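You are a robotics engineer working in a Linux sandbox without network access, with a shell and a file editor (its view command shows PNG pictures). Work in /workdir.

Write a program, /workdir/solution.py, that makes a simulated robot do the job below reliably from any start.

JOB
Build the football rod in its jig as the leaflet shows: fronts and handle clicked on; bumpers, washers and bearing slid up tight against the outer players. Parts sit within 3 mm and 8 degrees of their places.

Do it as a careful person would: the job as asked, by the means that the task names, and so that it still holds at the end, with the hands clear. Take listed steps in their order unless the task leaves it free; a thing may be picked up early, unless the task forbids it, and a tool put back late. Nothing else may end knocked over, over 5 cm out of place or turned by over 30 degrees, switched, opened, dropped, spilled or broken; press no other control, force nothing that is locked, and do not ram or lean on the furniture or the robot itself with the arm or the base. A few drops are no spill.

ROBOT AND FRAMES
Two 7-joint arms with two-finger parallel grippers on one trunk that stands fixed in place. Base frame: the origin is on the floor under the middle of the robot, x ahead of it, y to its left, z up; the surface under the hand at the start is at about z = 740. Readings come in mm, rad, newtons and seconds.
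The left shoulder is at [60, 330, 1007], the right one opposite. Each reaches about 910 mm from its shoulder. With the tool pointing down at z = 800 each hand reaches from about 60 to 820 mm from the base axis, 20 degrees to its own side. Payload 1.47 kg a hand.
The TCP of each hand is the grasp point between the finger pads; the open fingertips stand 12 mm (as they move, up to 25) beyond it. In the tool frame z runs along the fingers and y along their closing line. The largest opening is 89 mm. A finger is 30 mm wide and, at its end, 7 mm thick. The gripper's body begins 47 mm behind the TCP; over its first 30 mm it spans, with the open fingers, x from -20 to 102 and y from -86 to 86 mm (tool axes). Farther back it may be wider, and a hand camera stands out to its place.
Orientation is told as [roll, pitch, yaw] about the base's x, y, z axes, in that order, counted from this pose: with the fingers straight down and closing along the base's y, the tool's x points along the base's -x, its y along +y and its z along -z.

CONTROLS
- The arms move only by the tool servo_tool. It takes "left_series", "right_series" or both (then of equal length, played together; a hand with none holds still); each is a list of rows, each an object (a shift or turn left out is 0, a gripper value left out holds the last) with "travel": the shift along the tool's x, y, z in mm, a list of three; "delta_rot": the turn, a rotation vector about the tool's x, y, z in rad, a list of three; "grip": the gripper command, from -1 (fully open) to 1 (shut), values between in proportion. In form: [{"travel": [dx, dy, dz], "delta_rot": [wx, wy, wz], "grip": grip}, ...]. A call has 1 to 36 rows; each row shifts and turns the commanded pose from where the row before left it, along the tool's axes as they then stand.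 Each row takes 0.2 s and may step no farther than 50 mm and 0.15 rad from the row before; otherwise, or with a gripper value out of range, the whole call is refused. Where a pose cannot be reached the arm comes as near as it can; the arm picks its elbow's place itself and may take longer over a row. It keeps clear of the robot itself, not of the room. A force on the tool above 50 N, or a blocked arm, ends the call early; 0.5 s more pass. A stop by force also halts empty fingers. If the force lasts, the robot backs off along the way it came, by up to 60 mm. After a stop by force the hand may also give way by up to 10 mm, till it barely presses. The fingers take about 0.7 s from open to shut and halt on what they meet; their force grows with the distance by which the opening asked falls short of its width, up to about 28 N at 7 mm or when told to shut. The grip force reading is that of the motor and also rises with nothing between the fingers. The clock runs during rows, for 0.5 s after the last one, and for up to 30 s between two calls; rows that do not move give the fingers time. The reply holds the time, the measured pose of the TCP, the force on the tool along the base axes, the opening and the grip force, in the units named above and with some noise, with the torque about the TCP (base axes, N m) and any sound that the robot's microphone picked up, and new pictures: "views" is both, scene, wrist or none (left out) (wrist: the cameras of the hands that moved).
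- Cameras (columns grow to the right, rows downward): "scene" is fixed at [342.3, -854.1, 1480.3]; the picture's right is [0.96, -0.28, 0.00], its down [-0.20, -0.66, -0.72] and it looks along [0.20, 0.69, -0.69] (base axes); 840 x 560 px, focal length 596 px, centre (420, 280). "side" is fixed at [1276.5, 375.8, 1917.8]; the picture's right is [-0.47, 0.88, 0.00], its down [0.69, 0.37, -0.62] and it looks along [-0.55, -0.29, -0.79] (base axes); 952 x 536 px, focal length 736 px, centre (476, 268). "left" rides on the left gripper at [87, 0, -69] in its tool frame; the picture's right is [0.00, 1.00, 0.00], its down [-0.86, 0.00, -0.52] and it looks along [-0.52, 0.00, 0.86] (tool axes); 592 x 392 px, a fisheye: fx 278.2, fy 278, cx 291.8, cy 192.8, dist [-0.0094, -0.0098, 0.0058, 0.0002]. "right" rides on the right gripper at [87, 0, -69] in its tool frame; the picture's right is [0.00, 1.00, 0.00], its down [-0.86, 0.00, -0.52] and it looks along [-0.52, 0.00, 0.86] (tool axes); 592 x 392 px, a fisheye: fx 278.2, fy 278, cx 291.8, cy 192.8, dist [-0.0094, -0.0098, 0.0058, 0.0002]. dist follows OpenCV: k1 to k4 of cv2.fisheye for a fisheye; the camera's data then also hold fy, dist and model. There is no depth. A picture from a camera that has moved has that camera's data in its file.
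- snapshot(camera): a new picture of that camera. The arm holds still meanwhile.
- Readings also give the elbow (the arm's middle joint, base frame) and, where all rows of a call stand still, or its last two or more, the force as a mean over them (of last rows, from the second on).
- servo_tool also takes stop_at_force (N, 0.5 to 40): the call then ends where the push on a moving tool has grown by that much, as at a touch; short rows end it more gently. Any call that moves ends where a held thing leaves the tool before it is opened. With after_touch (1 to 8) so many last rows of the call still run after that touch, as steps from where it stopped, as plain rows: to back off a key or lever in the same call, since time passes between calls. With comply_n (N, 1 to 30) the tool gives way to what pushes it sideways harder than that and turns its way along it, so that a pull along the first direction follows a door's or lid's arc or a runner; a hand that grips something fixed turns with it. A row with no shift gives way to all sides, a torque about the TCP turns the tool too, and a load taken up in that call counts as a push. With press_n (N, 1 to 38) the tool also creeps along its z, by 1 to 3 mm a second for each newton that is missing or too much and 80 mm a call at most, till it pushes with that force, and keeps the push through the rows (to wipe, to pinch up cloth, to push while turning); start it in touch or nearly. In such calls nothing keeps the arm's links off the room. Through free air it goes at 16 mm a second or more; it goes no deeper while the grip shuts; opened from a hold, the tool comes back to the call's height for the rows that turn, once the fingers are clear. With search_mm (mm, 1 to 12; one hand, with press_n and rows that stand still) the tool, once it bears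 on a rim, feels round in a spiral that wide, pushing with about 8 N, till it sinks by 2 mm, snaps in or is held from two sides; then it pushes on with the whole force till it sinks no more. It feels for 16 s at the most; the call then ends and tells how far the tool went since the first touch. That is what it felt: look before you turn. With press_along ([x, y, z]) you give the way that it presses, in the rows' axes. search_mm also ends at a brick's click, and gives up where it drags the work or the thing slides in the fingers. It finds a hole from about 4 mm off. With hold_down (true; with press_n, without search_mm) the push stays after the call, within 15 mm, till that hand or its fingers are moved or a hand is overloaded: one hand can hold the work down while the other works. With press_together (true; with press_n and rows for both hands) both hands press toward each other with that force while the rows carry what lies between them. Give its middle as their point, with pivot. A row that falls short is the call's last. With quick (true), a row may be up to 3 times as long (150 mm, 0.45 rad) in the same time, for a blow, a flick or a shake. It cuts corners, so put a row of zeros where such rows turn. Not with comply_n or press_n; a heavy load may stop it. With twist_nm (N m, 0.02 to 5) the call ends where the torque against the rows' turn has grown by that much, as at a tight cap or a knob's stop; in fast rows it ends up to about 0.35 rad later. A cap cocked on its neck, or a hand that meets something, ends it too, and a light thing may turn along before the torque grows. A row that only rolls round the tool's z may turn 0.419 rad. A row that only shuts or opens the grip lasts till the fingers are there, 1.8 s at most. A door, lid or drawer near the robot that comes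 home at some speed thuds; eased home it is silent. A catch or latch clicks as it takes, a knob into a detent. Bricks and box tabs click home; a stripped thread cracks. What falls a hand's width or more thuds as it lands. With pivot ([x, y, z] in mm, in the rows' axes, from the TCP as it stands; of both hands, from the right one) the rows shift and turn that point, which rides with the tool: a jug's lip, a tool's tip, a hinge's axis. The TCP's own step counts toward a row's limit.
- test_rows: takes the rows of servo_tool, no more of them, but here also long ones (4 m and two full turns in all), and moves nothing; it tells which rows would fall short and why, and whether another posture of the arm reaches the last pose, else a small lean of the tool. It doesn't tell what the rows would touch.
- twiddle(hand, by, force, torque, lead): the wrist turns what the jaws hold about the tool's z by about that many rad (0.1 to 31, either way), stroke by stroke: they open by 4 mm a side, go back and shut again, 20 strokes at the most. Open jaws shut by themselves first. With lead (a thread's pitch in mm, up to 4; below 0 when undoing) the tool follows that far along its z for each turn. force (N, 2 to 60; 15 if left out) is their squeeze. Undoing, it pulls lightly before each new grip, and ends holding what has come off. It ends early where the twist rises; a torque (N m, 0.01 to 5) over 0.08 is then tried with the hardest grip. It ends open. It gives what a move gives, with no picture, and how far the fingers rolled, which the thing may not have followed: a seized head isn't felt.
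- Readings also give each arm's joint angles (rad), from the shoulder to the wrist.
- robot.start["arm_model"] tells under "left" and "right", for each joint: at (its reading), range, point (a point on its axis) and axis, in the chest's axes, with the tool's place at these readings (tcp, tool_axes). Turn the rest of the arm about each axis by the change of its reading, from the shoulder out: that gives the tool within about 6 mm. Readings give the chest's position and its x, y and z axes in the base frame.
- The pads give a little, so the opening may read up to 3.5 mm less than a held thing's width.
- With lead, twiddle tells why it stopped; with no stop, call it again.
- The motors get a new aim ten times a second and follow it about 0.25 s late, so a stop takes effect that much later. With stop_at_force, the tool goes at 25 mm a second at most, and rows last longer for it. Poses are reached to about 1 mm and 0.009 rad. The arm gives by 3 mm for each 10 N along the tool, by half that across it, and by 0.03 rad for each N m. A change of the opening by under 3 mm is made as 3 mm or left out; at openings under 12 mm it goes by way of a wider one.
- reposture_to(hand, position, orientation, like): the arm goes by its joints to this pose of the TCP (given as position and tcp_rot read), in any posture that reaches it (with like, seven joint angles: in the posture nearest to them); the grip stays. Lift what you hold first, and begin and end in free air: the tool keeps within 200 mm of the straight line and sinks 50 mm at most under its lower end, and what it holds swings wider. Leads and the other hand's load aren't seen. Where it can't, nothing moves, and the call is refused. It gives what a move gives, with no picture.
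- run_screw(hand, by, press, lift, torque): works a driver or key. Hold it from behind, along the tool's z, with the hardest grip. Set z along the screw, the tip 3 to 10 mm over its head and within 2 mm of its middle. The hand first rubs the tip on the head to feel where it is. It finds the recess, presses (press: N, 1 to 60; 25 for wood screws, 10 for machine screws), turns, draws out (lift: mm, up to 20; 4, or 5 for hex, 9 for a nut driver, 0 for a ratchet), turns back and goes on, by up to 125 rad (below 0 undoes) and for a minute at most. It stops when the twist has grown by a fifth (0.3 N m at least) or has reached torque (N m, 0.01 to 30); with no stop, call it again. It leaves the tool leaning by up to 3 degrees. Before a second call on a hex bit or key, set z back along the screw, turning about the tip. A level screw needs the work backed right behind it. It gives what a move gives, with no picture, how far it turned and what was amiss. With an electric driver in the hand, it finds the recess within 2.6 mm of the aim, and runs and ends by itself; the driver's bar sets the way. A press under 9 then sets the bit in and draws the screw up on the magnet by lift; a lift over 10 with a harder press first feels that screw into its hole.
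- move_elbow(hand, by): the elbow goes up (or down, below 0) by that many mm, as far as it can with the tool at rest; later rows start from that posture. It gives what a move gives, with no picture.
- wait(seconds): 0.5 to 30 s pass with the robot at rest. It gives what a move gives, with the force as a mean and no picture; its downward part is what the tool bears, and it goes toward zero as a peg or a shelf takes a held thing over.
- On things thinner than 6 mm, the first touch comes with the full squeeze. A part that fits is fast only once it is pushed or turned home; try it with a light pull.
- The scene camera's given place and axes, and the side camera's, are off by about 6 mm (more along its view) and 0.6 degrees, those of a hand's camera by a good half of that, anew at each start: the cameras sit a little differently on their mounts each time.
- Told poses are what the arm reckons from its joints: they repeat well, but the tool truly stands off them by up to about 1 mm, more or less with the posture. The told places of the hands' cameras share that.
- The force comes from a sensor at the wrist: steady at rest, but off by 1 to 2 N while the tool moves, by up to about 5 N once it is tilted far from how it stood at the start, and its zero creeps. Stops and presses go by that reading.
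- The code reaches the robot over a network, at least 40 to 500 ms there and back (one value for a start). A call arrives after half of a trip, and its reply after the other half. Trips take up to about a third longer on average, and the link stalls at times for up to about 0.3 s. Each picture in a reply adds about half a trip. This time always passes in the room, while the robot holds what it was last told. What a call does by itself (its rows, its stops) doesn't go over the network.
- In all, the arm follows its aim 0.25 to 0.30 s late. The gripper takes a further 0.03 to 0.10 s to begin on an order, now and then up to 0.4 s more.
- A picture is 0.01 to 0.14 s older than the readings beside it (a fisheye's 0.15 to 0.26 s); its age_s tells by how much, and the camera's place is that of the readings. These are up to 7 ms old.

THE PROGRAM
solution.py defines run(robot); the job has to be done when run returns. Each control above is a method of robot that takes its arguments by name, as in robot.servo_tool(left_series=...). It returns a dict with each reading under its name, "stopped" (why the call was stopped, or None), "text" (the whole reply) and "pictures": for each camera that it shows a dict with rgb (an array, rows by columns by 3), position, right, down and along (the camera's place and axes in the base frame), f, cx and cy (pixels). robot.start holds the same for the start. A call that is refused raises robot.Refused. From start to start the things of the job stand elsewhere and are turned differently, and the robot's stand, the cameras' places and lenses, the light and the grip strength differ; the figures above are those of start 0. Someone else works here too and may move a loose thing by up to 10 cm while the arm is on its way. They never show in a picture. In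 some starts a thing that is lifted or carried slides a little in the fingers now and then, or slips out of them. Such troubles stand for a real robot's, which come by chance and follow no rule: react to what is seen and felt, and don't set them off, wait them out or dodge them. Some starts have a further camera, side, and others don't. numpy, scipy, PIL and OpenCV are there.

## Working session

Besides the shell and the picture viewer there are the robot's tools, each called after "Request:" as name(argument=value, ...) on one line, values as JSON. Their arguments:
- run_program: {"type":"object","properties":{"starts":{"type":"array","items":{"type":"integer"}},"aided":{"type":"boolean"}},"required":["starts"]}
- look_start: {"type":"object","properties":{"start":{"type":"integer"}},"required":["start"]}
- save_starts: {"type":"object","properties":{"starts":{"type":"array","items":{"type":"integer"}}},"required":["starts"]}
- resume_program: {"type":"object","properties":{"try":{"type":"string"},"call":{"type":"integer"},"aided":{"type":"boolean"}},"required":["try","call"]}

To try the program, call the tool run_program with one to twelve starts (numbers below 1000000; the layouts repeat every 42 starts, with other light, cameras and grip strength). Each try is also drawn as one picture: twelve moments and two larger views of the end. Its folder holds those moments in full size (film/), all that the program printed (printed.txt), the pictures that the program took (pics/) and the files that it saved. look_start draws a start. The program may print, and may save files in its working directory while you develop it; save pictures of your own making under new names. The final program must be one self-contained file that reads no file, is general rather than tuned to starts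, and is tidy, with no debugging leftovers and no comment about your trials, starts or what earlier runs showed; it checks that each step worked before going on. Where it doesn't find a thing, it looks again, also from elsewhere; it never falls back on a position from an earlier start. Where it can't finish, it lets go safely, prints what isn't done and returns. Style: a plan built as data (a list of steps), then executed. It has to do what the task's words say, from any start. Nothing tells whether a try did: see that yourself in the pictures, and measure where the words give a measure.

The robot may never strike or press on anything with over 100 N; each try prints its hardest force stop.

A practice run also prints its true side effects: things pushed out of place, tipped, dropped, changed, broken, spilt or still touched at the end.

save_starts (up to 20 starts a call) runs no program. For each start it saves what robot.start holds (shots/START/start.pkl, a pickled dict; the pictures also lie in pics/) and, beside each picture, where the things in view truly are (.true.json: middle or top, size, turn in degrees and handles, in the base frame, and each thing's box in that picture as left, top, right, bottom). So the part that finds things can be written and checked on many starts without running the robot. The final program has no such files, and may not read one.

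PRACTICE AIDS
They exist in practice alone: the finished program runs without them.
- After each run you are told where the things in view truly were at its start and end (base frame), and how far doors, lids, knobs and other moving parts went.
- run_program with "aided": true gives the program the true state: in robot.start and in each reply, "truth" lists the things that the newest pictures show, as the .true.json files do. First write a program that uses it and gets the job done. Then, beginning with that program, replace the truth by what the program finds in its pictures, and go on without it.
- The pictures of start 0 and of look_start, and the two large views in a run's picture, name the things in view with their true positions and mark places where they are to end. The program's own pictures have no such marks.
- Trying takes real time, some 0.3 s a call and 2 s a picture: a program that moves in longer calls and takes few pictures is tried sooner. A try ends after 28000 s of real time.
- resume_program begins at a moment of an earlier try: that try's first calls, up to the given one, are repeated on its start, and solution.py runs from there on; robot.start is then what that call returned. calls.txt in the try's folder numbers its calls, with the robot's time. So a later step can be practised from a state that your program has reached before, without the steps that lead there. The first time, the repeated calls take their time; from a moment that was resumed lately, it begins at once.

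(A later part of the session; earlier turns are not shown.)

```bash
cd /workdir; cat devlog.py tc.py t3.py t4.py t5.py
```

```text
# ---- development logging
_send=Rig.send
def _logsend(self,series,**o):
    r=_send(self,series,**o);self.n=getattr(self,'n',0)+1;R=self.reading
    snd=[l for l in R['text'].split('\n') if l.split(':')[0] not in ('time_s','chest position','chest axes') and not l.startswith(('left','right'))]
    for h in series:
        y,l=yaw_and_lean(h.tool)
        print(f"   [{R['time_s']:.0f}s] {h.name[0]} n={len(series[h])} {o or ''} p={R[h.name+'_position']} yaw={y:.3f} lean={l[:2].round(3)} w={h.width} g={R[h.name+'_grip_force']} F={R[h.name+'_wrist_force']} q7={R[h.name+'_joint angles'][6]}",snd or '')
    return r
Rig.send=_logsend
def tr(rig,n):
    return [t for t in rig.reading.get('truth',[]) if n in t['name']]
def show(rig,n): print('TRUTH',[(t['name'],t['centre'],t['yaw'],t['tilt']) for t in tr(rig,n)])
def near(rig,n,x,y):
    t=min(tr(rig,n),key=lambda t:np.hypot(t['centre'][0]-x,t['centre'][1]-y))
    return flat_pose(*t['centre'][:2],740,np.radians(t['yaw']+90))
J=flat_pose(531.8,-14.5,740,0.0007)
def pick(rig,H,n,x,y,s,flip):
    H.move(tool_pose((x,y,900),H.side*1.57));rig.reading.update(rig.robot.wait(seconds=.5))
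    for i in range(2):
        P=near(rig,n,x,y);G=P@tool_pose((s,0,2+tip_length(34)),flip)
        H.move(shifted(G,(70,30)[i]*Z),width=50);rig.reading.update(rig.robot.wait(seconds=.5))
    P=near(rig,n,x,y);G=P@tool_pose((s,0,2+tip_length(34)),flip)
    H.settle(shifted(G,25*Z));H.look()
    H.move(G,step=10,stop_at_force=5);H.grip(0)
    return inverse(P)@H.tool
def boot(robot):
    print(list(robot.start))
    robot.start.setdefault('arm_model',{'left':{'point':[[60,330,0]]},'right':{'point':[[60,-330,0]]}})
    return Rig(robot)
def tr(rig,n):
    return [t for t in rig.reading.get('truth',[]) if n in t['name']]
def show(rig,n): print('TRUTH',[(t['name'],t['centre'],t['yaw'],t['tilt']) for t in tr(rig,n)])
def near(rig,n,x,y):
    t=min(tr(rig,n),key=lambda t:np.hypot(t['centre'][0]-x,t['centre'][1]-y))
    return flat_pose(*t['centre'][:2],740,np.radians(t['yaw']+90))
J=flat_pose(531.2,-14.5,740,0.0007)
def pick(rig,H,n,x,y,s,flip):
    for i in range(2):
        P=near(rig,n,x,y);G=P@tool_pose((s,0,2+tip_length(34)),flip)
        H.move(shifted(G,(70,30)[i]*Z),width=50);rig.reading.update(rig.robot.wait(seconds=.5))
    P=near(rig,n,x,y);G=P@tool_pose((s,0,2+tip_length(34)),flip)
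    H.settle(shifted(G,25*Z));H.look()
    H.move(G,step=10,stop_at_force=5);H.grip(0)
    return inverse(P)@H.tool
def run(robot):
    rig=Rig(robot);L,R=rig.hands
    R.move(tool_pose((400,-400,1000),-1.57))
    for (x,y,z,w,l) in [(40,185,150,0.2,0),(0,185,140,1.57,0),(-30,185,150,3.14,0),(0,100,150,1.57,-.5),(0,100,150,3.14,0)]:
        L.move(J@tool_pose((x,y,z),w,(l,0,0)));L.look()
    P=near(rig,'front',501,346)
    for w,l in ((3.14,0),(3.14,.6),(4.7,.6),(6.2,.6)):
        T=P@pose(turn=(0,0,w))@tool_pose((0,0,70),0,(0,-l,0));L.move(T);L.look()
    L.move(tool_pose((400,400,1000),1.57))
    def place(H,g,nest,z=BED):
        D=J@pose((0,nest,z))@g
        H.move(shifted(H.aim,90*Z),shifted(D,40*Z),step=30);H.settle(shifted(D,14*Z));H.look()
        H.move(shifted(H.aim,-17*Z),step=2,stop_at_force=4);print('left',(H.tool[:3,3]-D[:3,3]).round(1))
        H.grip(46);H.move(shifted(D,50*Z));H.look()
    g=pick(rig,R,'back',517,-341,0,np.pi);place(R,g,185)
    g=pick(rig,R,'back',548,-515,0,np.pi);place(R,g,0)
    # under the rod: by the head end, drag out
    g=pick(rig,R,'back',746,-385,36,np.pi)
    R.move(shifted(R.aim,3*Z));R.move(shifted(R.aim,(-130,0,0)),step=15,stop_at_force=6);R.move(shifted(R.aim,-3*Z));R.grip(50);R.move(shifted(R.aim,50*Z))
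    g=pick(rig,R,'back',616,-385,0,np.pi);place(R,g,-185)
    show(rig,'back')
    print('ROD')
    t=tr(rig,'football rod')[0];Q=flat_pose(739.9,-70,772,np.radians(.85))
    lean=(0,-.3,0)
    gl=tool_pose((0,170,0),np.pi/2,lean)@pose((0,0,-15));gr=tool_pose((0,-135,0),-np.pi/2,lean)@pose((0,0,-15))
    up=lambda T,d:T@pose((0,0,-d))
    R.move(shifted(R.aim,100*Z))
    rig.move({L:[up(Q@gl,110),up(Q@gl,40)],R:[up(Q@gr,110),up(Q@gr,40)]},width=36);L.look();R.look()
    rig.move({L:[Q@gl],R:[Q@gr]},10,stop_at_force=5);rig.grip([L,R],0);L.look();R.look()
    gl,gr=inverse(Q)@L.tool,inverse(Q)@R.tool
    D=J@pose((GROOVE,-112,BED+HALF))
    rig.move({H:[shifted(Q@g,65*Z)] for H,g in ((L,gl),(R,gr))},15);print(robot.wait(seconds=.5)['text'])
    rig.move({H:[shifted(D@g,40*Z)] for H,g in ((L,gl),(R,gr))},25)
    rig.settle({H:shifted(D@g,15*Z) for H,g in ((L,gl),(R,gr))});L.look();R.look();show(rig,'football rod')
    rig.move({H:[shifted(H.aim,-17*Z)] for H in (L,R)},2,stop_at_force=6)
    for H,g in ((L,gl),(R,gr)): print((H.tool[:3,3]-(D@g)[:3,3]).round(1))
    show(rig,'football rod')
    rig.grip([L,R],34);rig.move({H:[up(H.aim,50)] for H in (L,R)},25);L.look();R.look();show(rig,'football rod');show(rig,'back')
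def run(robot):
    rig=boot(robot);L,R=rig.hands
    rig.move({L:[shifted(L.aim,60*Z)],R:[shifted(R.aim,60*Z)]});R.move(tool_pose((400,-450,1000),-1.57))
    for k,(x,y,nest) in enumerate([(501,346,185),(636,369,0),(635,265,-185)]):
        g=pick(rig,L,'front',x,y,-14,np.pi)
        D=J@pose((0,nest,BED+HALF))@g
        if k==2: D=shifted(D,(0,1.5,0))
        L.move(shifted(L.aim,110*Z),shifted(D,40*Z),step=30);L.settle(shifted(D,14*Z));L.look()
        L.move(shifted(L.aim,-17*Z),step=2,stop_at_force=4);print('LEFT',(L.tool[:3,3]-D[:3,3]).round(1))
        if k==0:
            for f in (15,25,36):
                L.move(L.aim,L.aim,L.aim,press_n=f);print('LEFT',(L.tool[:3,3]-D[:3,3]).round(1))
            L.move(shifted(L.aim,0*Z))
        L.grip(46);L.move(shifted(D,35*Z));L.look();show(rig,'front')
        if k:
            T=J@tool_pose((10,nest,BED+28+24.3+8),np.pi)
            L.grip(0);L.settle(T);L.move(shifted(L.aim,-12*Z),step=2,stop_at_force=4);z=L.tool[2,3]
            for f in (15,25,36):
                L.move(L.aim,L.aim,L.aim,press_n=f);print('LEFT',(L.tool[2,3]-z).round(1))
            L.move(shifted(T,30*Z),width=50);L.look();show(rig,'front')
        L.move(shifted(L.aim,60*Z))
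    L.move(tool_pose((500,330,950),1.57))
def run(robot):
    rig=boot(robot);L,R=rig.hands
    # mend the right front
    G=J@pose((0,-183.5,BED+HALF+3))@tool_pose((-14,0,2+24.8),np.pi)
    L.move(shifted(G,60*Z),width=50);L.settle(shifted(G,20*Z));L.look();L.move(G,step=5,stop_at_force=4);L.grip(0)
    L.move(shifted(L.aim,-3*Z),step=1,stop_at_force=3)
    L.move(L.aim,L.aim,L.aim,press_n=20,search_mm=3);print(rig.reading['text'][-400:])
    L.move(L.aim,L.aim,L.aim,press_n=36)
    L.move(shifted(L.aim,3*Z),width=50);L.move(shifted(G,60*Z));L.look();show(rig,'front')
    A=np.array([545.5,-126,796.])
    def ring(H,name,y,z,half,back,depth,dia,target,miss=(0,0,0),last=False):
        s=H.side;g=tool_pose((0,s*back,tip_length(dia)-depth),s*np.pi/2)
        G=pose((640,y,z))@g
        H.move(shifted(G,90*Z),width=dia+14);H.settle(shifted(G,40*Z));H.look();H.settle(shifted(G,18*Z))
        H.move(shifted(H.aim,-18*Z),step=6,stop_at_force=4);H.grip(0);g=shifted(H.tool,(-640,-y,-z))
        H.move(shifted(H.aim,75*Z),step=20);H.look()
        E=A+(0,s*(370+half),0)
        H.move(shifted(g,E+(0,s*15,40)));H.settle(shifted(g,E+(0,s*12,0)));H.look();show(rig,name)
        for m in miss:
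            H.settle(shifted(g,E+(0,s*5,0)+m));st=H.move(shifted(H.aim,(0,-s*15,0)),step=2,stop_at_force=4)
            print('MISS',m,(H.tool[:3,3]-g[:3,3]-E).round(1),bool(st));H.move(shifted(H.aim,(0,s*(15 if not st else 8),0)),step=3)
        H.settle(shifted(g,E+(0,s*5,0)));st=H.move(shifted(H.aim,(0,-s*15,0)),step=2,stop_at_force=6);H.look()
        print('ON',(H.tool[:3,3]-g[:3,3]-E).round(1),bool(st))
        if last:
            H.move(shifted(H.aim,(0,60,0)),step=3,stop_at_force=12);print('ON',(H.tool[:3,3]-g[:3,3]-E).round(1));show(rig,'rod')
            for f in (20,30,38):
                H.move(H.aim,H.aim,H.aim,press_n=f,press_along=[1,0,0]);print('ON',(H.tool[:3,3]-g[:3,3]-E).round(1));show(rig,name)
        else:
            T=H.aim.copy();T[1,3]=target+s*(half+6)+g[1,3]
            H.move(T,step=12,stop_at_force=10);H.move(shifted(H.aim,(0,-s*12,0)),step=2,stop_at_force=6)
            print('ON',(H.tool[:3,3]-g[:3,3]-(A[0],target+s*half,A[2])).round(1));H.look()
        H.grip(dia+14);H.move(shifted(H.aim,60*Z));H.look();show(rig,name)
    ms=[np.array(m,float) for m in ((1,0,0),(-2,0,0),(0,0,2),(3,0,0))]
    ring(L,'bumper',48,763,12.5,6,7,30,170.5+17,ms)
    L.move(tool_pose((450,400,950),1.57))
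    ring(R,'bumper',-17,763,12.5,6,7,30,-199.5-17,[])
    R.move(tool_pose((450,-400,950),-1.57))
    ring(L,'washer',98,764,2,11,4.5,32,170.5+42,ms)
    L.move(tool_pose((450,400,950),1.57))
    ring(R,'washer',-67,764,2,11,4.5,32,-199.5-42,[])
    ring(R,'bearing',-122,767,16.5,0,8,38,-199.5-46,ms)
    ring(R,'handle',-237,764,55,0,8,32,0,ms[:2],True)
    R.move(tool_pose((500,-400,950),-1.57));R.look();show(rig,'')
```

View /workdir/start0/pics/000_scene.png

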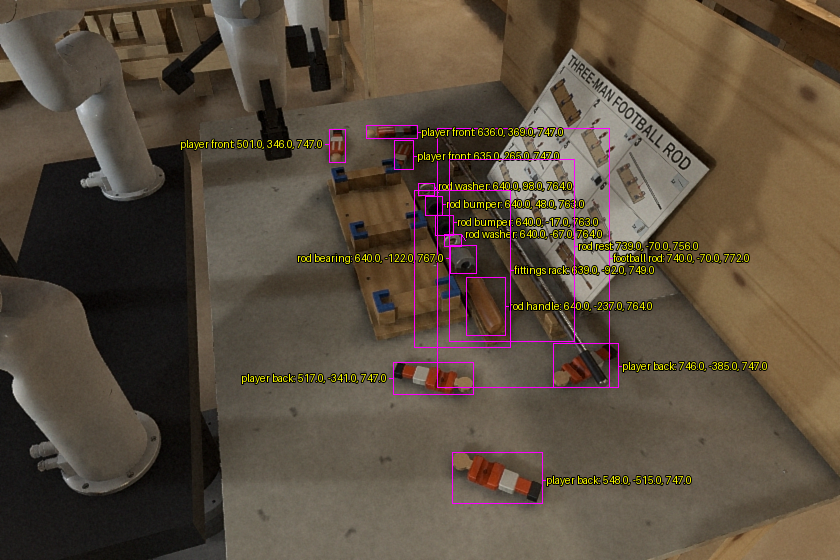

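```bash
cd /workdir; cat mont.py dv.py dv2.py; ls runs/010_start0 runs/010_start0/pics | head -120; sed -n 205,460p runs/010_start0/calls.txt | cut -c1-110 | head -20
```

```text
import sys,cv2,numpy as np
# usage: mont.py out cols scale [rot] files...
out,cols,sc=sys.argv[1],int(sys.argv[2]),float(sys.argv[3]); fs=sys.argv[4:]
rot=False;crop=None
if fs[0]=='rot': rot=True; fs=fs[1:]
if fs[0].startswith('crop'): crop=[int(v) for v in fs[0][4:].split(',')]; fs=fs[1:]
ims=[]
for f in fs:
    im=cv2.imread(f)
    if crop: im=im[crop[1]:crop[3],crop[0]:crop[2]]
    if rot: im=im[::-1,::-1]
    im=cv2.resize(im,None,fx=sc,fy=sc,interpolation=cv2.INTER_CUBIC if sc>1 else cv2.INTER_AREA)
    cv2.putText(im,f.split('/')[-1][:-4],(4,14),0,.5,(0,255,255),1); ims.append(im)
h=max(i.shape[0] for i in ims);w=max(i.shape[1] for i in ims)
ims=[cv2.copyMakeBorder(i,0,h-i.shape[0],0,w-i.shape[1],0) for i in ims]
while len(ims)%cols: ims.append(np.zeros_like(ims[0]))
cv2.imwrite(out,np.vstack([np.hstack(ims[i:i+cols]) for i in range(0,len(ims),cols)]))
import numpy as np, cv2, json, glob, pickle
def load(path):
    d=json.load(open(path[:-4]+'.json'))
    for k in ('position','right','down','along','dist'):
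        if k in d: d[k]=np.array(d[k],float)
    d['rgb']=cv2.imread(path)[:,:,::-1].copy(); return d
def axes(p): return np.array([p['right'],p['down'],p['along']]).T
def proj(p,P):
    Q=(np.asarray(P,float)-p['position'])@axes(p)
    if p.get('model')=='fisheye':
        r=np.hypot(Q[...,0],Q[...,1]);t=np.arctan2(r,Q[...,2]);k=p['dist']
        td=t*(1+k[0]*t**2+k[1]*t**4+k[2]*t**6+k[3]*t**8);s=td/np.maximum(r,1e-9)
        return np.stack([p['cx']+p['f']*Q[...,0]*s,p['cy']+p['fy']*Q[...,1]*s],-1)
    return np.stack([p['cx']+p['f']*Q[...,0]/Q[...,2],p['cy']+p['f']*Q[...,1]/Q[...,2]],-1)
def ray(p,uv):
    uv=np.asarray(uv,float);x=(uv[...,0]-p['cx'])/p['f'];y=(uv[...,1]-p['cy'])/p.get('fy',p['f'])
    if p.get('model')=='fisheye':
        td=np.hypot(x,y);t=td.copy();k=p['dist']
        for _ in range(8): t=td/(1+k[0]*t**2+k[1]*t**4+k[2]*t**6+k[3]*t**8)
        s=np.sin(t)/np.maximum(td,1e-9);d=np.stack([x*s,y*s,np.cos(t)],-1)
    else:
        d=np.stack([x,y,np.ones_like(x)],-1);d/=np.linalg.norm(d,axis=-1,keepdims=True)
    return d@axes(p).T
def onz(p,uv,z):
    d=ray(p,uv);return p['position']+d*((z-p['position'][2])/d[...,2])[...,None]
def ortho(p,x0,x1,y0,y1,z,s):
    xs=np.arange(x1,x0,-1/s);ys=np.arange(y1,y0,-1/s)
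    X,Y=np.meshgrid(xs,ys,indexing='ij');uv=proj(p,np.stack([X,Y,np.full_like(X,z)],-1)).astype(np.float32)
    return cv2.remap(p['rgb'],uv[...,0],uv[...,1],cv2.INTER_CUBIC)
def truth(i):
    T={}
    for f in glob.glob(f'/workdir/shots/{i}/pics/*.true.json'):
        for t in json.load(open(f))['things']: T[(t['name'],tuple(t['centre']))]=t
    return list(T.values())
def save(f,im): cv2.imwrite(f,np.ascontiguousarray(im[:,:,::-1]) if im.ndim==3 else im)
from dv import load,save,truth,glob,json,pickle
import glob as _g
for f in sorted(_g.glob('/workdir/src/[0-9]*.py')): exec(compile(open(f).read(),f,'exec'))
def draw(view,fit,s=2,gain=1.4):
    im=cv2.resize(np.clip(view.rgb*gain,0,255).astype(np.uint8),None,fx=s,fy=s,interpolation=cv2.INTER_CUBIC);k=0
    for v,pts,pix,acr,w in fit.matches:
        m=fit.miss[k:k+len(w)];k+=len(w)
        if v is view:
            for p,ww,mm in zip(pix+acr*m[:,None],w,m):
                cv2.circle(im,tuple(int(q) for q in (p+.5)*s),1 if s>2 else 0,(0,255,0) if ww>.3 and abs(mm)<1 else (255,0,255),-1)
    return im
runs/010_start0:
calls.txt
film
film.png
pics
printed.txt
solution.py

runs/010_start0/pics:
249_left.json
249_left.png
258_left.json
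258_left.png
265_left.json
265_left.png
273_left.json
273_left.png
277_left.json
277_left.png
305_left.json
305_left.png
308_left.json
308_left.png
311_left.json
311_left.png
319_right.json
319_right.png
326_right.json
326_right.png
333_right.json
333_right.png
336_right.json
336_right.png
339_right.json
339_right.png
342_right.json
342_right.png
347_left.json
347_left.png
355_left.json
355_left.png
359_left.json
359_left.png
376_left.json
376_left.png
379_left.json
379_left.png
382_left.json
382_left.png
387_right.json
387_right.png
393_right.json
393_right.png
396_right.json
396_right.png
399_right.json
399_right.png
402_right.json
402_right.png
405_right.json
405_right.png
412_right.json
412_right.png
418_right.json
418_right.png
421_right.json
421_right.png
449_right.json
449_right.png
452_right.json
452_right.png
455_right.json
455_right.png
459_right.json
459_right.png
466_right.json
466_right.png
472_right.json
472_right.png
487_right.json
487_right.png
494_right.json
494_right.png
496_right.json
496_right.png
205 300.2 s servo_tool
206 300.3 s snapshot
207 301.4 s servo_tool
208 304.9 s servo_tool
209 309.3 s servo_tool
210 311.2 s servo_tool
211 312.2 s servo_tool
212 313.1 s servo_tool
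213 313.2 s snapshot
214 314.8 s servo_tool
215 316.1 s servo_tool
216 318.0 s servo_tool
217 325.6 s servo_tool
218 326.9 s servo_tool
219 327.8 s servo_tool
220 329.1 s servo_tool
221 329.2 s snapshot
222 332.7 s servo_tool
223 333.9 s servo_tool
224 334.8 s servo_tool
```

```bash
cd /workdir; cat runs/010_start0/printed.txt | cut -c1-260 | sed -n 1,400p | grep -v "^left\|^right\|^chest" | head -150
```

```text
['stopped', 'text', 'time_s', 'left_position', 'left_tcp_rot', 'left_wrist_force', 'left_moment', 'left_width', 'left_grip_force', 'left_joint angles', 'left_elbow', 'right_position', 'right_tcp_rot', 'right_wrist_force', 'right_moment', 'right_width', 'right_
   [309s] l n=13  p=[518.0, -197.3, 882.6] yaw=-3.140 lean=[0.007 0.003] w=50.5 g=0.1 F=[0.1, 0.2, 0.3] q7=0.911 
   [311s] l n=2  p=[517.6, -198.2, 846.6] yaw=-3.140 lean=[-0.004 -0.   ] w=50.5 g=0.0 F=[0.2, 0.0, 0.3] q7=0.916 
   [312s] l n=1  p=[518.4, -198.4, 846.7] yaw=-3.140 lean=[-0.004 -0.   ] w=50.5 g=0.0 F=[0.4, 0.1, 0.6] q7=0.916 
   [313s] l n=1  p=[517.7, -198.2, 845.4] yaw=-3.140 lean=[-0.002 -0.   ] w=50.5 g=0.0 F=[0.2, 0.2, 0.1] q7=0.916 
   [315s] l n=4 {'stop_at_force': 4} p=[517.7, -198.5, 825.6] yaw=-3.140 lean=[-0.002 -0.   ] w=50.5 g=0.1 F=[0.2, 0.2, 0.2] q7=0.918 
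   [316s] l n=1  p=[517.7, -198.6, 826.0] yaw=-3.140 lean=[-0.002 -0.   ] w=34.0 g=27.6 F=[0.0, 0.2, 0.2] q7=0.918 
   [318s] l n=4 {'stop_at_force': 3} p=[517.5, -198.9, 825.1] yaw=-3.141 lean=[-0.004 -0.   ] w=34.0 g=28.4 F=[-0.1, -1.7, 0.3] q7=0.916 ["stopped in row 4 (left hand): the force on the tool changed by as much as was asked; the commanded pose now lies on the r
   [326s] l n=3 {'press_n': 20, 'search_mm': 3} p=[516.3, -200.6, 823.9] yaw=-3.114 lean=[-0.002 -0.029] w=34.0 g=28.1 F=[-0.9, 0.7, 1.5] q7=0.96 ['the left tool went since the first touch: [-1.5, -1.4, -0.2]', 'stopped in row 3 (left hand): it sank and bears 
206, -1.784]
the left tool went since the first touch: [-1.5, -1.4, -0.2]
stopped in row 3 (left hand): it sank and bears again, or is held from two sides; the commanded pose is now the measured one
   [327s] l n=3 {'press_n': 36} p=[517.4, -201.9, 823.1] yaw=-3.108 lean=[-0.008 -0.038] w=34.0 g=28.6 F=[-8.8, 9.7, 23.4] q7=0.967 
   [328s] l n=1  p=[516.3, -201.3, 807.8] yaw=-3.110 lean=[-0.004 -0.031] w=50.2 g=0.1 F=[0.1, 0.1, 0.3] q7=0.967 
   [329s] l n=2  p=[518.7, -197.3, 886.3] yaw=3.138 lean=[-0.005  0.005] w=50.2 g=0.0 F=[0.2, 0.2, 0.5] q7=0.897 
TRUTH [('player front', [532.0, 170.0, 803.0], -90.0, 0), ('player front', [532.0, -201.0, 804.0], -87.0, 1), ('player front', [532.0, -15.0, 803.0], -90.0, 0)]
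   [333s] l n=13  p=[640.6, 53.9, 870.6] yaw=1.562 lean=[-0.002  0.   ] w=43.9 g=0.2 F=[0.3, 0.0, 0.5] q7=-0.981 
   [334s] l n=2  p=[640.8, 54.2, 820.3] yaw=1.572 lean=[-0.     0.003] w=43.9 g=0.1 F=[0.2, 0.3, 0.1] q7=-0.958 
   [335s] l n=1  p=[640.5, 53.4, 820.5] yaw=1.572 lean=[-0.     0.003] w=43.9 g=0.1 F=[0.0, 0.0, 0.2] q7=-0.955 
   [336s] l n=1  p=[640.2, 54.2, 821.7] yaw=1.572 lean=[-0.     0.003] w=43.9 g=0.2 F=[0.0, 0.1, 0.1] q7=-0.956 
   [337s] l n=1  p=[639.9, 54.8, 820.1] yaw=1.572 lean=[-0.     0.003] w=43.9 g=0.0 F=[0.0, 0.1, 0.2] q7=-0.956 
   [338s] l n=1  p=[640.7, 54.1, 798.7] yaw=1.572 lean=[-0.     0.003] w=43.9 g=0.0 F=[0.0, 0.1, 0.0] q7=-0.951 
   [339s] l n=1  p=[639.2, 53.2, 798.6] yaw=1.572 lean=[-0.     0.003] w=43.9 g=0.0 F=[0.0, 0.1, 0.1] q7=-0.948 
   [340s] l n=1  p=[640.5, 54.3, 798.5] yaw=1.572 lean=[-0.     0.003] w=43.9 g=0.1 F=[0.0, 0.0, 0.3] q7=-0.949 
   [341s] l n=1  p=[640.4, 54.2, 798.5] yaw=1.572 lean=[-0.     0.003] w=43.9 g=0.0 F=[0.0, 0.0, 0.3] q7=-0.949 
   [342s] l n=4 {'stop_at_force': 4} p=[640.3, 54.1, 780.9] yaw=1.572 lean=[-0.     0.003] w=43.9 g=0.0 F=[0.1, -0.1, 0.3] q7=-0.944 
   [343s] l n=1  p=[640.2, 53.9, 781.2] yaw=1.572 lean=[-0.     0.003] w=24.8 g=27.5 F=[0.2, -0.1, 1.0] q7=-0.944 
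   [345s] l n=4  p=[639.7, 54.1, 855.3] yaw=1.572 lean=[0.002 0.005] w=24.8 g=27.5 F=[-0.1, 0.1, 0.2] q7=-0.967 
   [347s] l n=6  p=[546.1, 278.0, 853.1] yaw=1.571 lean=[-0.     0.002] w=24.8 g=28.3 F=[0.1, 0.1, 0.1] q7=-1.377 
   [348s] l n=2  p=[545.7, 273.7, 814.2] yaw=1.569 lean=[0.    0.002] w=24.8 g=28.0 F=[0.1, -0.1, 0.3] q7=-1.335 
   [349s] l n=1  p=[546.0, 274.7, 814.1] yaw=1.571 lean=[-0.     0.002] w=24.8 g=27.8 F=[0.0, 0.0, 0.1] q7=-1.337 
TRUTH [('rod bumper', [546.0, 269.0, 796.0], -179.0, 90), ('rod bumper', [640.0, -17.0, 763.0], 180.0, 90)]
   [350s] l n=1  p=[547.2, 267.2, 814.2] yaw=1.569 lean=[0.    0.002] w=24.8 g=28.3 F=[-0.1, 0.2, 0.2] q7=-1.319 
   [351s] l n=1  p=[546.3, 267.4, 814.0] yaw=1.569 lean=[0.    0.002] w=24.8 g=28.0 F=[0.0, 0.1, 0.1] q7=-1.321 
   [353s] l n=8 {'stop_at_force': 4} p=[546.5, 259.6, 813.6] yaw=1.569 lean=[0.    0.002] w=29.0 g=28.6 F=[0.0, 0.0, 0.2] q7=-1.304 ["stopped in row 7 (left hand): the force on the tool changed by as much as was asked; the commanded pose now lies on the row's 
MISS [1. 0. 0.] [ 0.8 -2.8 -0.6] True
   [354s] l n=3  p=[546.6, 267.9, 813.9] yaw=1.571 lean=[-0.     0.002] w=29.7 g=28.0 F=[-0.1, -0.1, 0.1] q7=-1.321 
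   [355s] l n=1  p=[543.7, 268.5, 815.0] yaw=1.569 lean=[0.    0.002] w=29.7 g=27.7 F=[0.1, -0.1, 0.2] q7=-1.325 
   [356s] l n=1  p=[543.1, 267.5, 813.5] yaw=1.569 lean=[0.    0.002] w=29.7 g=28.0 F=[0.1, -0.2, 0.2] q7=-1.321 
   [357s] l n=1  p=[544.4, 267.0, 814.8] yaw=1.569 lean=[0.    0.002] w=29.7 g=28.0 F=[0.1, -0.1, 0.2] q7=-1.321 
   [358s] l n=1  p=[543.0, 267.3, 814.4] yaw=1.569 lean=[0.    0.002] w=29.7 g=27.9 F=[0.1, 0.0, 0.3] q7=-1.323 
   [360s] l n=8 {'stop_at_force': 4} p=[544.4, 260.0, 814.3] yaw=1.569 lean=[0.    0.002] w=29.7 g=28.3 F=[0.4, 0.0, -0.4] q7=-1.306 ["stopped in row 7 (left hand): the force on the tool changed by as much as was asked; the commanded pose now lies on the row's
MISS [-2.  0.  0.] [-1.3 -2.4  0.1] True
   [361s] l n=3  p=[543.8, 268.4, 814.2] yaw=1.571 lean=[-0.     0.002] w=29.7 g=28.0 F=[0.0, 0.0, 0.3] q7=-1.325 
   [362s] l n=1  p=[545.0, 268.2, 816.2] yaw=1.579 lean=[-0.     0.002] w=29.7 g=28.0 F=[0.0, -0.1, 0.1] q7=-1.316 
   [363s] l n=1  p=[545.9, 267.9, 816.1] yaw=1.579 lean=[-0.     0.002] w=29.7 g=27.6 F=[-0.2, 0.0, 0.2] q7=-1.316 
   [364s] l n=1  p=[545.7, 267.0, 815.9] yaw=1.579 lean=[-0.     0.002] w=29.7 g=27.8 F=[-0.2, 0.0, 0.2] q7=-1.314 
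   [365s] l n=1  p=[545.7, 267.0, 816.0] yaw=1.577 lean=[-0.     0.002] w=29.7 g=28.3 F=[-0.1, 0.0, 0.2] q7=-1.314 
   [367s] l n=8 {'stop_at_force': 4} p=[545.4, 260.2, 815.3] yaw=1.577 lean=[-0.     0.002] w=29.7 g=28.2 F=[0.5, 0.6, -1.1] q7=-1.297 ["stopped in row 7 (left hand): the force on the tool changed by as much as was asked; the commanded pose now lies on the row
MISS [0. 0. 2.] [-0.3 -2.2  1.1] True
   [368s] l n=3  p=[545.3, 268.5, 816.1] yaw=1.577 lean=[-0.     0.002] w=29.7 g=28.2 F=[0.0, -0.1, 0.0] q7=-1.318 
   [369s] l n=1  p=[548.6, 267.5, 815.2] yaw=1.569 lean=[0.    0.002] w=29.7 g=28.3 F=[0.1, 0.1, 0.2] q7=-1.321 
   [370s] l n=1  p=[548.6, 267.5, 813.9] yaw=1.571 lean=[-0.     0.002] w=29.7 g=27.9 F=[0.0, 0.1, 0.3] q7=-1.319 
   [372s] l n=8 {'stop_at_force': 4} p=[549.3, 262.2, 814.8] yaw=1.571 lean=[-0.     0.002] w=29.7 g=28.1 F=[0.1, 0.9, 0.3] q7=-1.309 ["stopped in row 6 (left hand): the force on the tool changed by as much as was asked; the commanded pose now lies on the row'
MISS [3. 0. 0.] [ 3.6 -0.2  0.6] True
   [373s] l n=3  p=[549.0, 270.3, 814.7] yaw=1.571 lean=[-0.     0.002] w=29.7 g=27.7 F=[0.0, 0.1, 0.1] q7=-1.326 
   [374s] l n=1  p=[545.7, 267.4, 813.6] yaw=1.569 lean=[0.    0.002] w=29.7 g=27.6 F=[0.0, 0.1, 0.1] q7=-1.321 
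   [375s] l n=1  p=[545.8, 267.7, 814.7] yaw=1.571 lean=[-0.     0.002] w=29.7 g=28.7 F=[0.0, 0.1, 0.2] q7=-1.323 
   [376s] l n=1  p=[544.5, 267.1, 813.4] yaw=1.571 lean=[-0.     0.002] w=29.7 g=28.3 F=[0.0, 0.0, 0.1] q7=-1.319 
   [377s] l n=1  p=[546.4, 267.5, 814.9] yaw=1.571 lean=[-0.     0.002] w=29.7 g=27.7 F=[0.2, -0.1, 0.3] q7=-1.323 
   [379s] l n=8 {'stop_at_force': 6} p=[546.1, 252.5, 814.1] yaw=1.569 lean=[0.    0.002] w=29.7 g=27.4 F=[-0.3, 0.2, 0.2] q7=-1.286 
ON [ 0.4 -9.9 -0.1] False
   [382s] l n=4 {'stop_at_force': 10} p=[546.0, 211.6, 814.0] yaw=1.569 lean=[0.    0.002] w=29.7 g=27.7 F=[0.1, 0.0, 0.3] q7=-1.196 
   [384s] l n=7 {'stop_at_force': 6} p=[546.4, 205.1, 814.1] yaw=1.572 lean=[0.002 0.007] w=29.7 g=28.1 F=[0.0, 1.1, 0.1] q7=-1.176 ["stopped in row 7 (left hand): the force on the tool changed by as much as was asked; the commanded pose now lies on the row's 
ON [ 0.7 -0.8 -0.1]
   [385s] l n=1  p=[546.4, 205.0, 814.1] yaw=1.572 lean=[0.002 0.007] w=43.6 g=0.0 F=[0.1, 0.0, 0.3] q7=-1.176 
   [386s] l n=2  p=[545.4, 205.1, 874.5] yaw=1.572 lean=[0.002 0.005] w=43.6 g=0.0 F=[0.2, 0.1, 0.0] q7=-1.227 
TRUTH [('rod bumper', [546.0, 199.0, 795.0], 180.0, 90), ('rod bumper', [640.0, -17.0, 763.0], 180.0, 90)]
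   [389s] l n=6  p=[449.5, 400.4, 949.3] yaw=1.569 lean=[-0.003 -0.004] w=43.6 g=0.0 F=[-0.1, 0.0, -0.1] q7=-1.796 
   [392s] r n=12  p=[639.2, -22.6, 869.7] yaw=-1.574 lean=[ 0.002 -0.002] w=43.9 g=0.1 F=[0.5, -0.6, -0.5] q7=-1.058 
   [394s] r n=2  p=[639.4, -22.9, 820.4] yaw=-1.571 lean=[ 0. -0.] w=43.9 g=0.1 F=[0.6, -0.5, -0.2] q7=-1.058 
   [395s] r n=1  p=[639.4, -22.8, 821.6] yaw=-1.571 lean=[ 0. -0.] w=43.9 g=0.0 F=[0.7, -0.3, -0.4] q7=-1.058 
   [396s] r n=1  p=[640.4, -23.1, 821.3] yaw=-1.571 lean=[ 0. -0.] w=43.9 g=0.0 F=[0.7, -0.4, -0.2] q7=-1.059 
   [396s] r n=1  p=[640.2, -23.4, 820.4] yaw=-1.571 lean=[ 0. -0.] w=43.9 g=0.0 F=[0.8, -0.4, -0.1] q7=-1.058 
   [398s] r n=1  p=[640.4, -22.3, 800.2] yaw=-1.571 lean=[ 0. -0.] w=43.9 g=0.0 F=[0.5, -0.7, -0.2] q7=-1.056 
   [399s] r n=1  p=[639.8, -23.4, 799.1] yaw=-1.571 lean=[ 0. -0.] w=43.9 g=0.1 F=[0.9, -0.7, 0.0] q7=-1.056 
   [400s] r n=1  p=[639.8, -23.3, 799.1] yaw=-1.571 lean=[ 0. -0.] w=43.9 g=0.0 F=[0.8, -0.6, 0.1] q7=-1.056 
   [402s] r n=4 {'stop_at_force': 4} p=[640.0, -23.0, 780.2] yaw=-1.571 lean=[ 0. -0.] w=43.9 g=0.1 F=[0.6, -0.4, -0.1] q7=-1.054 
   [403s] r n=1  p=[639.9, -23.0, 780.2] yaw=-1.571 lean=[ 0. -0.] w=24.8 g=28.0 F=[0.6, -0.4, 0.1] q7=-1.054 
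   [404s] r n=4  p=[639.6, -23.0, 854.9] yaw=-1.571 lean=[-0.002  0.002] w=24.8 g=28.2 F=[0.7, -0.7, -0.7] q7=-1.056 
   [408s] r n=12  p=[545.4, -529.6, 853.4] yaw=-1.571 lean=[ 0. -0.] w=24.8 g=28.2 F=[0.6, -0.6, -0.1] q7=-2.005 
   [410s] r n=2  p=[545.8, -526.1, 812.5] yaw=-1.571 lean=[ 0. -0.] w=24.8 g=27.9 F=[0.4, -0.7, -0.1] q7=-2.011 
   [411s] r n=1  p=[545.5, -527.3, 813.5] yaw=-1.571 lean=[ 0. -0.] w=24.8 g=28.4 F=[0.7, -0.7, 0.0] q7=-2.012 
   [412s] r n=1  p=[544.9, -525.8, 813.3] yaw=-1.571 lean=[ 0. -0.] w=24.8 g=27.9 F=[0.6, -0.6, -0.3] q7=-2.011 
   [413s] r n=1  p=[545.6, -527.4, 813.3] yaw=-1.571 lean=[ 0. -0.] w=24.8 g=27.7 F=[0.5, -0.7, -0.3] q7=-2.012 
TRUTH [('rod bumper', [546.0, 199.0, 795.0], 180.0, 90), ('rod bumper', [546.0, -522.0, 797.0], -180.0, 90)]
   [414s] r n=1  p=[545.0, -519.3, 813.2] yaw=-1.571 lean=[0.    0.002] w=24.8 g=28.0 F=[0.4, -0.5, -0.1] q7=-1.997 
   [416s] r n=8 {'stop_at_force': 6} p=[544.8, -508.6, 812.8] yaw=-1.571 lean=[-0.002  0.   ] w=29.0 g=28.0 F=[0.7, -1.7, -0.8] q7=-1.988 ["stopped in row 8 (right hand): the force on the tool changed by as much as was asked; the commanded pose now lies on the
ON [-0.6  5.9 -0.4] True
   [428s] r n=23 {'stop_at_force': 10} p=[544.8, -241.4, 812.5] yaw=-1.571 lean=[ 0. -0.] w=29.0 g=27.7 F=[0.4, -0.5, -0.3] q7=-1.391 
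   [430s] r n=7 {'stop_at_force': 6} p=[545.0, -234.5, 812.5] yaw=-1.571 lean=[ 0. -0.] w=29.0 g=27.7 F=[0.9, -1.5, -0.4] q7=-1.375 ["stopped in row 7 (right hand): the force on the tool changed by as much as was asked; the commanded pose now lies on the row's
ON [-0.4  0.5 -0.7]
   [432s] r n=1  p=[544.7, -234.1, 812.7] yaw=-1.569 lean=[-0.     0.002] w=43.9 g=0.1 F=[-0.9, 0.1, 0.5] q7=-1.377 
   [433s] r n=2  p=[545.0, -234.5, 872.5] yaw=-1.571 lean=[ 0. -0.] w=43.9 g=0.0 F=[0.8, -0.8, -0.5] q7=-1.374 
TRUTH [('rod bumper', [546.0, 201.0, 795.0], 180.0, 90), ('rod bumper', [546.0, -229.0, 795.0], 180.0, 90)]
   [435s] r n=5  p=[450.3, -398.9, 950.2] yaw=-1.571 lean=[ 0. -0.] w=43.9 g=0.0 F=[0.6, -0.6, 0.1] q7=-1.71 
   [438s] l n=8  p=[640.1, 110.3, 874.2] yaw=1.569 lean=[-0.002 -0.002] w=46.9 g=0.2 F=[0.2, 0.0, 0.3] q7=-1.065 
   [441s] l n=3  p=[639.7, 109.0, 823.8] yaw=1.569 lean=[-0.    -0.002] w=46.9 g=0.0 F=[0.1, 0.1, 0.3] q7=-1.045 
   [442s] l n=1  p=[639.7, 108.6, 801.8] yaw=1.569 lean=[-0.002 -0.002] w=46.9 g=0.0 F=[0.3, 0.1, 0.1] q7=-1.038 
   [443s] l n=1  p=[639.7, 108.9, 801.7] yaw=1.569 lean=[-0.    -0.002] w=46.5 g=0.0 F=[0.2, 0.1, 0.0] q7=-1.038 
   [444s] l n=1  p=[639.7, 108.9, 801.7] yaw=1.569 lean=[-0.    -0.002] w=46.5 g=0.1 F=[0.2, 0.1, 0.0] q7=-1.038 
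   [444s] l n=1  p=[640.9, 109.9, 802.5] yaw=1.569 lean=[-0.002 -0.002] w=46.9 g=0.1 F=[0.1, -0.1, 0.2] q7=-1.042 
   [446s] l n=4 {'stop_at_force': 4} p=[640.4, 109.4, 783.8] yaw=1.569 lean=[ 0. -0.] w=46.5 g=0.0 F=[0.1, 0.0, 0.5] q7=-1.035 
   [447s] l n=1  p=[640.6, 109.3, 784.2] yaw=1.569 lean=[-0.    -0.002] w=31.7 g=28.2 F=[0.2, 0.0, 0.4] q7=-1.033 
   [449s] l n=4  p=[640.2, 109.2, 859.5] yaw=1.569 lean=[ 0. -0.] w=31.4 g=0.1 F=[0.1, 0.0, 0.1] q7=-1.059 
   [450s] l n=5  p=[545.9, 271.5, 856.5] yaw=1.569 lean=[-0.002 -0.002] w=30.7 g=27.9 F=[0.2, -0.3, 0.2] q7=-1.375 
   [452s] l n=2  p=[545.9, 270.0, 816.6] yaw=1.569 lean=[-0.    -0.002] w=30.7 g=28.5 F=[0.1, 0.1, 0.2] q7=-1.337 
   [452s] l n=1  p=[545.7, 269.5, 816.4] yaw=1.569 lean=[-0.    -0.002] w=30.7 g=27.4 F=[0.1, 0.1, 0.3] q7=-1.335 
TRUTH [('rod washer', [546.0, 258.0, 791.0], 179.0, 90), ('rod washer', [640.0, -67.0, 764.0], 180.0, 90)]
   [454s] l n=1  p=[547.0, 262.4, 816.5] yaw=1.569 lean=[-0.    -0.002] w=30.7 g=27.8 F=[0.3, -0.1, 0.2] q7=-1.319 
   [455s] l n=8 {'stop_at_force': 4} p=[547.3, 257.6, 816.4] yaw=1.569 lean=[-0.    -0.002] w=30.7 g=27.8 F=[0.3, 1.2, 0.2] q7=-1.307 ["stopped in row 5 (left hand): the force on the tool changed by as much as was asked; the commanded pose now lies on the row'
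MISS [1. 0. 0.] [1.2 0.3 0.2] True
   [457s] l n=3  p=[547.4, 264.7, 816.5] yaw=1.569 lean=[-0.    -0.002] w=30.7 g=28.0 F=[0.1, 0.0, 0.3] q7=-1.325 
   [458s] l n=1  p=[543.9, 262.3, 816.3] yaw=1.569 lean=[-0.    -0.002] w=30.7 g=28.1 F=[0.1, -0.1, 0.4] q7=-1.319 
   [459s] l n=8 {'stop_at_force': 4} p=[544.0, 257.5, 815.6] yaw=1.569 lean=[-0.    -0.002] w=30.7 g=27.8 F=[0.3, 0.7, 0.3] q7=-1.307 ["stopped in row 6 (left hand): the force on the tool changed by as much as was asked; the commanded pose now lies on the row'
MISS [-2.  0.  0.] [-2.1  0.2 -0.6] True
   [461s] l n=3  p=[543.8, 265.3, 816.4] yaw=1.569 lean=[-0.    -0.002] w=30.7 g=27.9 F=[0.2, 0.1, 0.3] q7=-1.328 
   [462s] l n=1  p=[546.3, 262.4, 818.1] yaw=1.569 lean=[-0.    -0.002] w=30.7 g=28.3 F=[0.2, 0.1, 0.1] q7=-1.321 
   [463s] l n=8 {'stop_at_force': 4} p=[546.8, 256.7, 818.7] yaw=1.569 lean=[-0.002 -0.002] w=30.7 g=27.5 F=[0.1, 0.2, 0.6] q7=-1.309 ["stopped in row 6 (left hand): the force on the tool changed by as much as was asked; the commanded pose now lies on the row'
MISS [0. 0. 2.] [ 0.7 -0.6  2.5] True
   [465s] l n=3  p=[546.3, 264.8, 818.3] yaw=1.569 lean=[-0.    -0.002] w=30.7 g=27.9 F=[0.3, -0.1, 0.3] q7=-1.326 
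   [466s] l n=1  p=[548.9, 262.6, 816.2] yaw=1.569 lean=[ 0. -0.] w=30.7 g=27.6 F=[0.4, 0.0, 0.2] q7=-1.319 
   [467s] l n=8 {'stop_at_force': 4} p=[548.5, 257.1, 816.2] yaw=1.571 lean=[0.003 0.   ] w=30.7 g=27.5 F=[0.0, 0.8, 0.2] q7=-1.3 ["stopped in row 6 (left hand): the force on the tool changed by as much as was asked; the commanded pose now lies on the row's li
MISS [3. 0. 0.] [ 2.4 -0.2  0. ] True
   [469s] l n=3  p=[548.7, 265.5, 816.2] yaw=1.573 lean=[0.002 0.   ] w=30.7 g=28.3 F=[0.2, 0.0, 0.3] q7=-1.321 
   [470s] l n=1  p=[546.5, 262.8, 816.4] yaw=1.573 lean=[0.003 0.   ] w=30.7 g=28.0 F=[0.3, 0.1, 0.4] q7=-1.314 
   [470s] l n=1  p=[546.2, 261.9, 816.3] yaw=1.573 lean=[0.003 0.   ] w=30.7 g=28.0 F=[0.3, 0.2, 0.3] q7=-1.312 
   [473s] l n=8 {'stop_at_force': 6} p=[546.0, 257.4, 816.0] yaw=1.573 lean=[0.003 0.   ] w=30.7 g=27.3 F=[0.2, 1.0, 0.3] q7=-1.302 ["stopped in row 7 (left hand): the force on the tool changed by as much as was asked; the commanded pose now lies on the row's 
ON [-0.1  0.1 -0.2] True
   [474s] l n=3 {'stop_at_force': 10} p=[546.0, 256.9, 816.4] yaw=1.574 lean=[0.003 0.004] w=30.7 g=27.6 F=[0.2, 0.3, 0.3] q7=-1.299 ["stopped in row 2 (left hand): the force on the tool changed by as much as was asked; the commanded pose now lies on the row's
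   [476s] l n=7 {'stop_at_force': 6} p=[546.0, 256.8, 816.3] yaw=1.572 lean=[ 0.005 -0.004] w=30.7 g=28.0 F=[0.3, 0.9, 0.1] q7=-1.295 ["stopped in row 5 (left hand): the force on the tool changed by as much as was asked; the commanded pose now lies on the row'
ON [-0.1 31.   0.1]
   [477s] l n=1  p=[546.1, 256.9, 816.3] yaw=1.572 lean=[-0.001 -0.002] w=45.9 g=0.0 F=[0.3, 0.1, 0.3] q7=-1.307 
   [478s] l n=2  p=[545.3, 256.9, 875.8] yaw=1.571 lean=[-0.001 -0.002] w=45.9 g=0.0 F=[-0.1, 0.3, 0.0] q7=-1.356 
TRUTH [('rod washer', [546.0, 244.0, 756.0], -178.0, 90), ('rod washer', [640.0, -67.0, 764.0], 180.0, 90)]
   [480s] l n=5  p=[450.0, 400.4, 949.8] yaw=1.571 lean=[-0.003 -0.004] w=45.9 g=0.1 F=[0.3, 0.1, 0.3] q7=-1.796 
   [483s] r n=9  p=[640.1, -79.7, 875.4] yaw=-1.571 lean=[ 0. -0.] w=47.2 g=0.1 F=[0.7, -0.6, 0.0] q7=-1.129 
   [485s] r n=3  p=[640.4, -78.2, 824.1] yaw=-1.571 lean=[ 0. -0.] w=47.2 g=0.0 F=[1.0, -0.2, -0.2] q7=-1.122 
   [487s] r n=1  p=[639.8, -78.4, 801.8] yaw=-1.571 lean=[0.    0.002] w=47.2 g=0.0 F=[0.5, -0.6, 0.0] q7=-1.119 
   [488s] r n=1  p=[639.9, -78.4, 802.1] yaw=-1.571 lean=[ 0. -0.] w=47.2 g=0.0 F=[0.6, -0.5, 0.2] q7=-1.119 
   [489s] r n=4 {'stop_at_force': 4} p=[640.0, -77.7, 784.5] yaw=-1.571 lean=[ 0. -0.] w=47.2 g=0.1 F=[0.5, -0.8, 0.2] q7=-1.115 
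   [490s] r n=1  p=[639.9, -77.7, 784.3] yaw=-1.571 lean=[ 0. -0.] w=31.7 g=27.7 F=[0.6, -0.8, 0.2] q7=-1.115 
   [492s] r n=4  p=[640.0, -78.1, 858.8] yaw=-1.571 lean=[ 0. -0.] w=31.7 g=28.0 F=[0.5, -0.6, -0.1] q7=-1.121 
   [495s] r n=11  p=[545.2, -523.3, 855.7] yaw=-1.569 lean=[0.002 0.   ] w=31.7 g=28.2 F=[0.5, -0.4, 0.0] q7=-1.991 
   [496s] r n=2  p=[544.4, -520.9, 816.0] yaw=-1.571 lean=[ 0. -0.] w=0.0 g=23.1 F=[0.6, -0.4, 0.0] q7=-1.993 ['stopped in row 2 (right hand): the held thing left the tool; the commanded pose is now the measured one']
TRUTH [('rod washer', [546.0, 244.0, 756.0], -178.0, 90), ('rod washer', [533.0, -493.0, 745.0], -72.0, 8)]
   [497s] r n=1  p=[545.6, -513.5, 816.2] yaw=-1.571 lean=[ 0. -0.] w=0.0 g=22.8 F=[0.8, -0.5, 0.0] q7=-1.977 
   [499s] r n=8 {'stop_at_force': 6} p=[545.2, -508.5, 816.4] yaw=-1.571 lean=[ 0. -0.] w=0.0 g=21.7 F=[0.7, -1.7, 0.0] q7=-1.967 ["stopped in row 7 (right hand): the force on the tool changed by as much as was asked; the commanded pose now lies on the row's l
ON [-0.2  0.2  0.1] True
   [501s] r n=21 {'stop_at_force': 10} p=[545.6, -508.5, 816.3] yaw=-1.578 lean=[-0.003  0.002] w=0.0 g=22.2 F=[0.8, -2.4, 0.3] q7=-1.955 ["stopped in row 2 (right hand): the force on the tool changed by as much as was asked; the commanded pose now lies on the
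```

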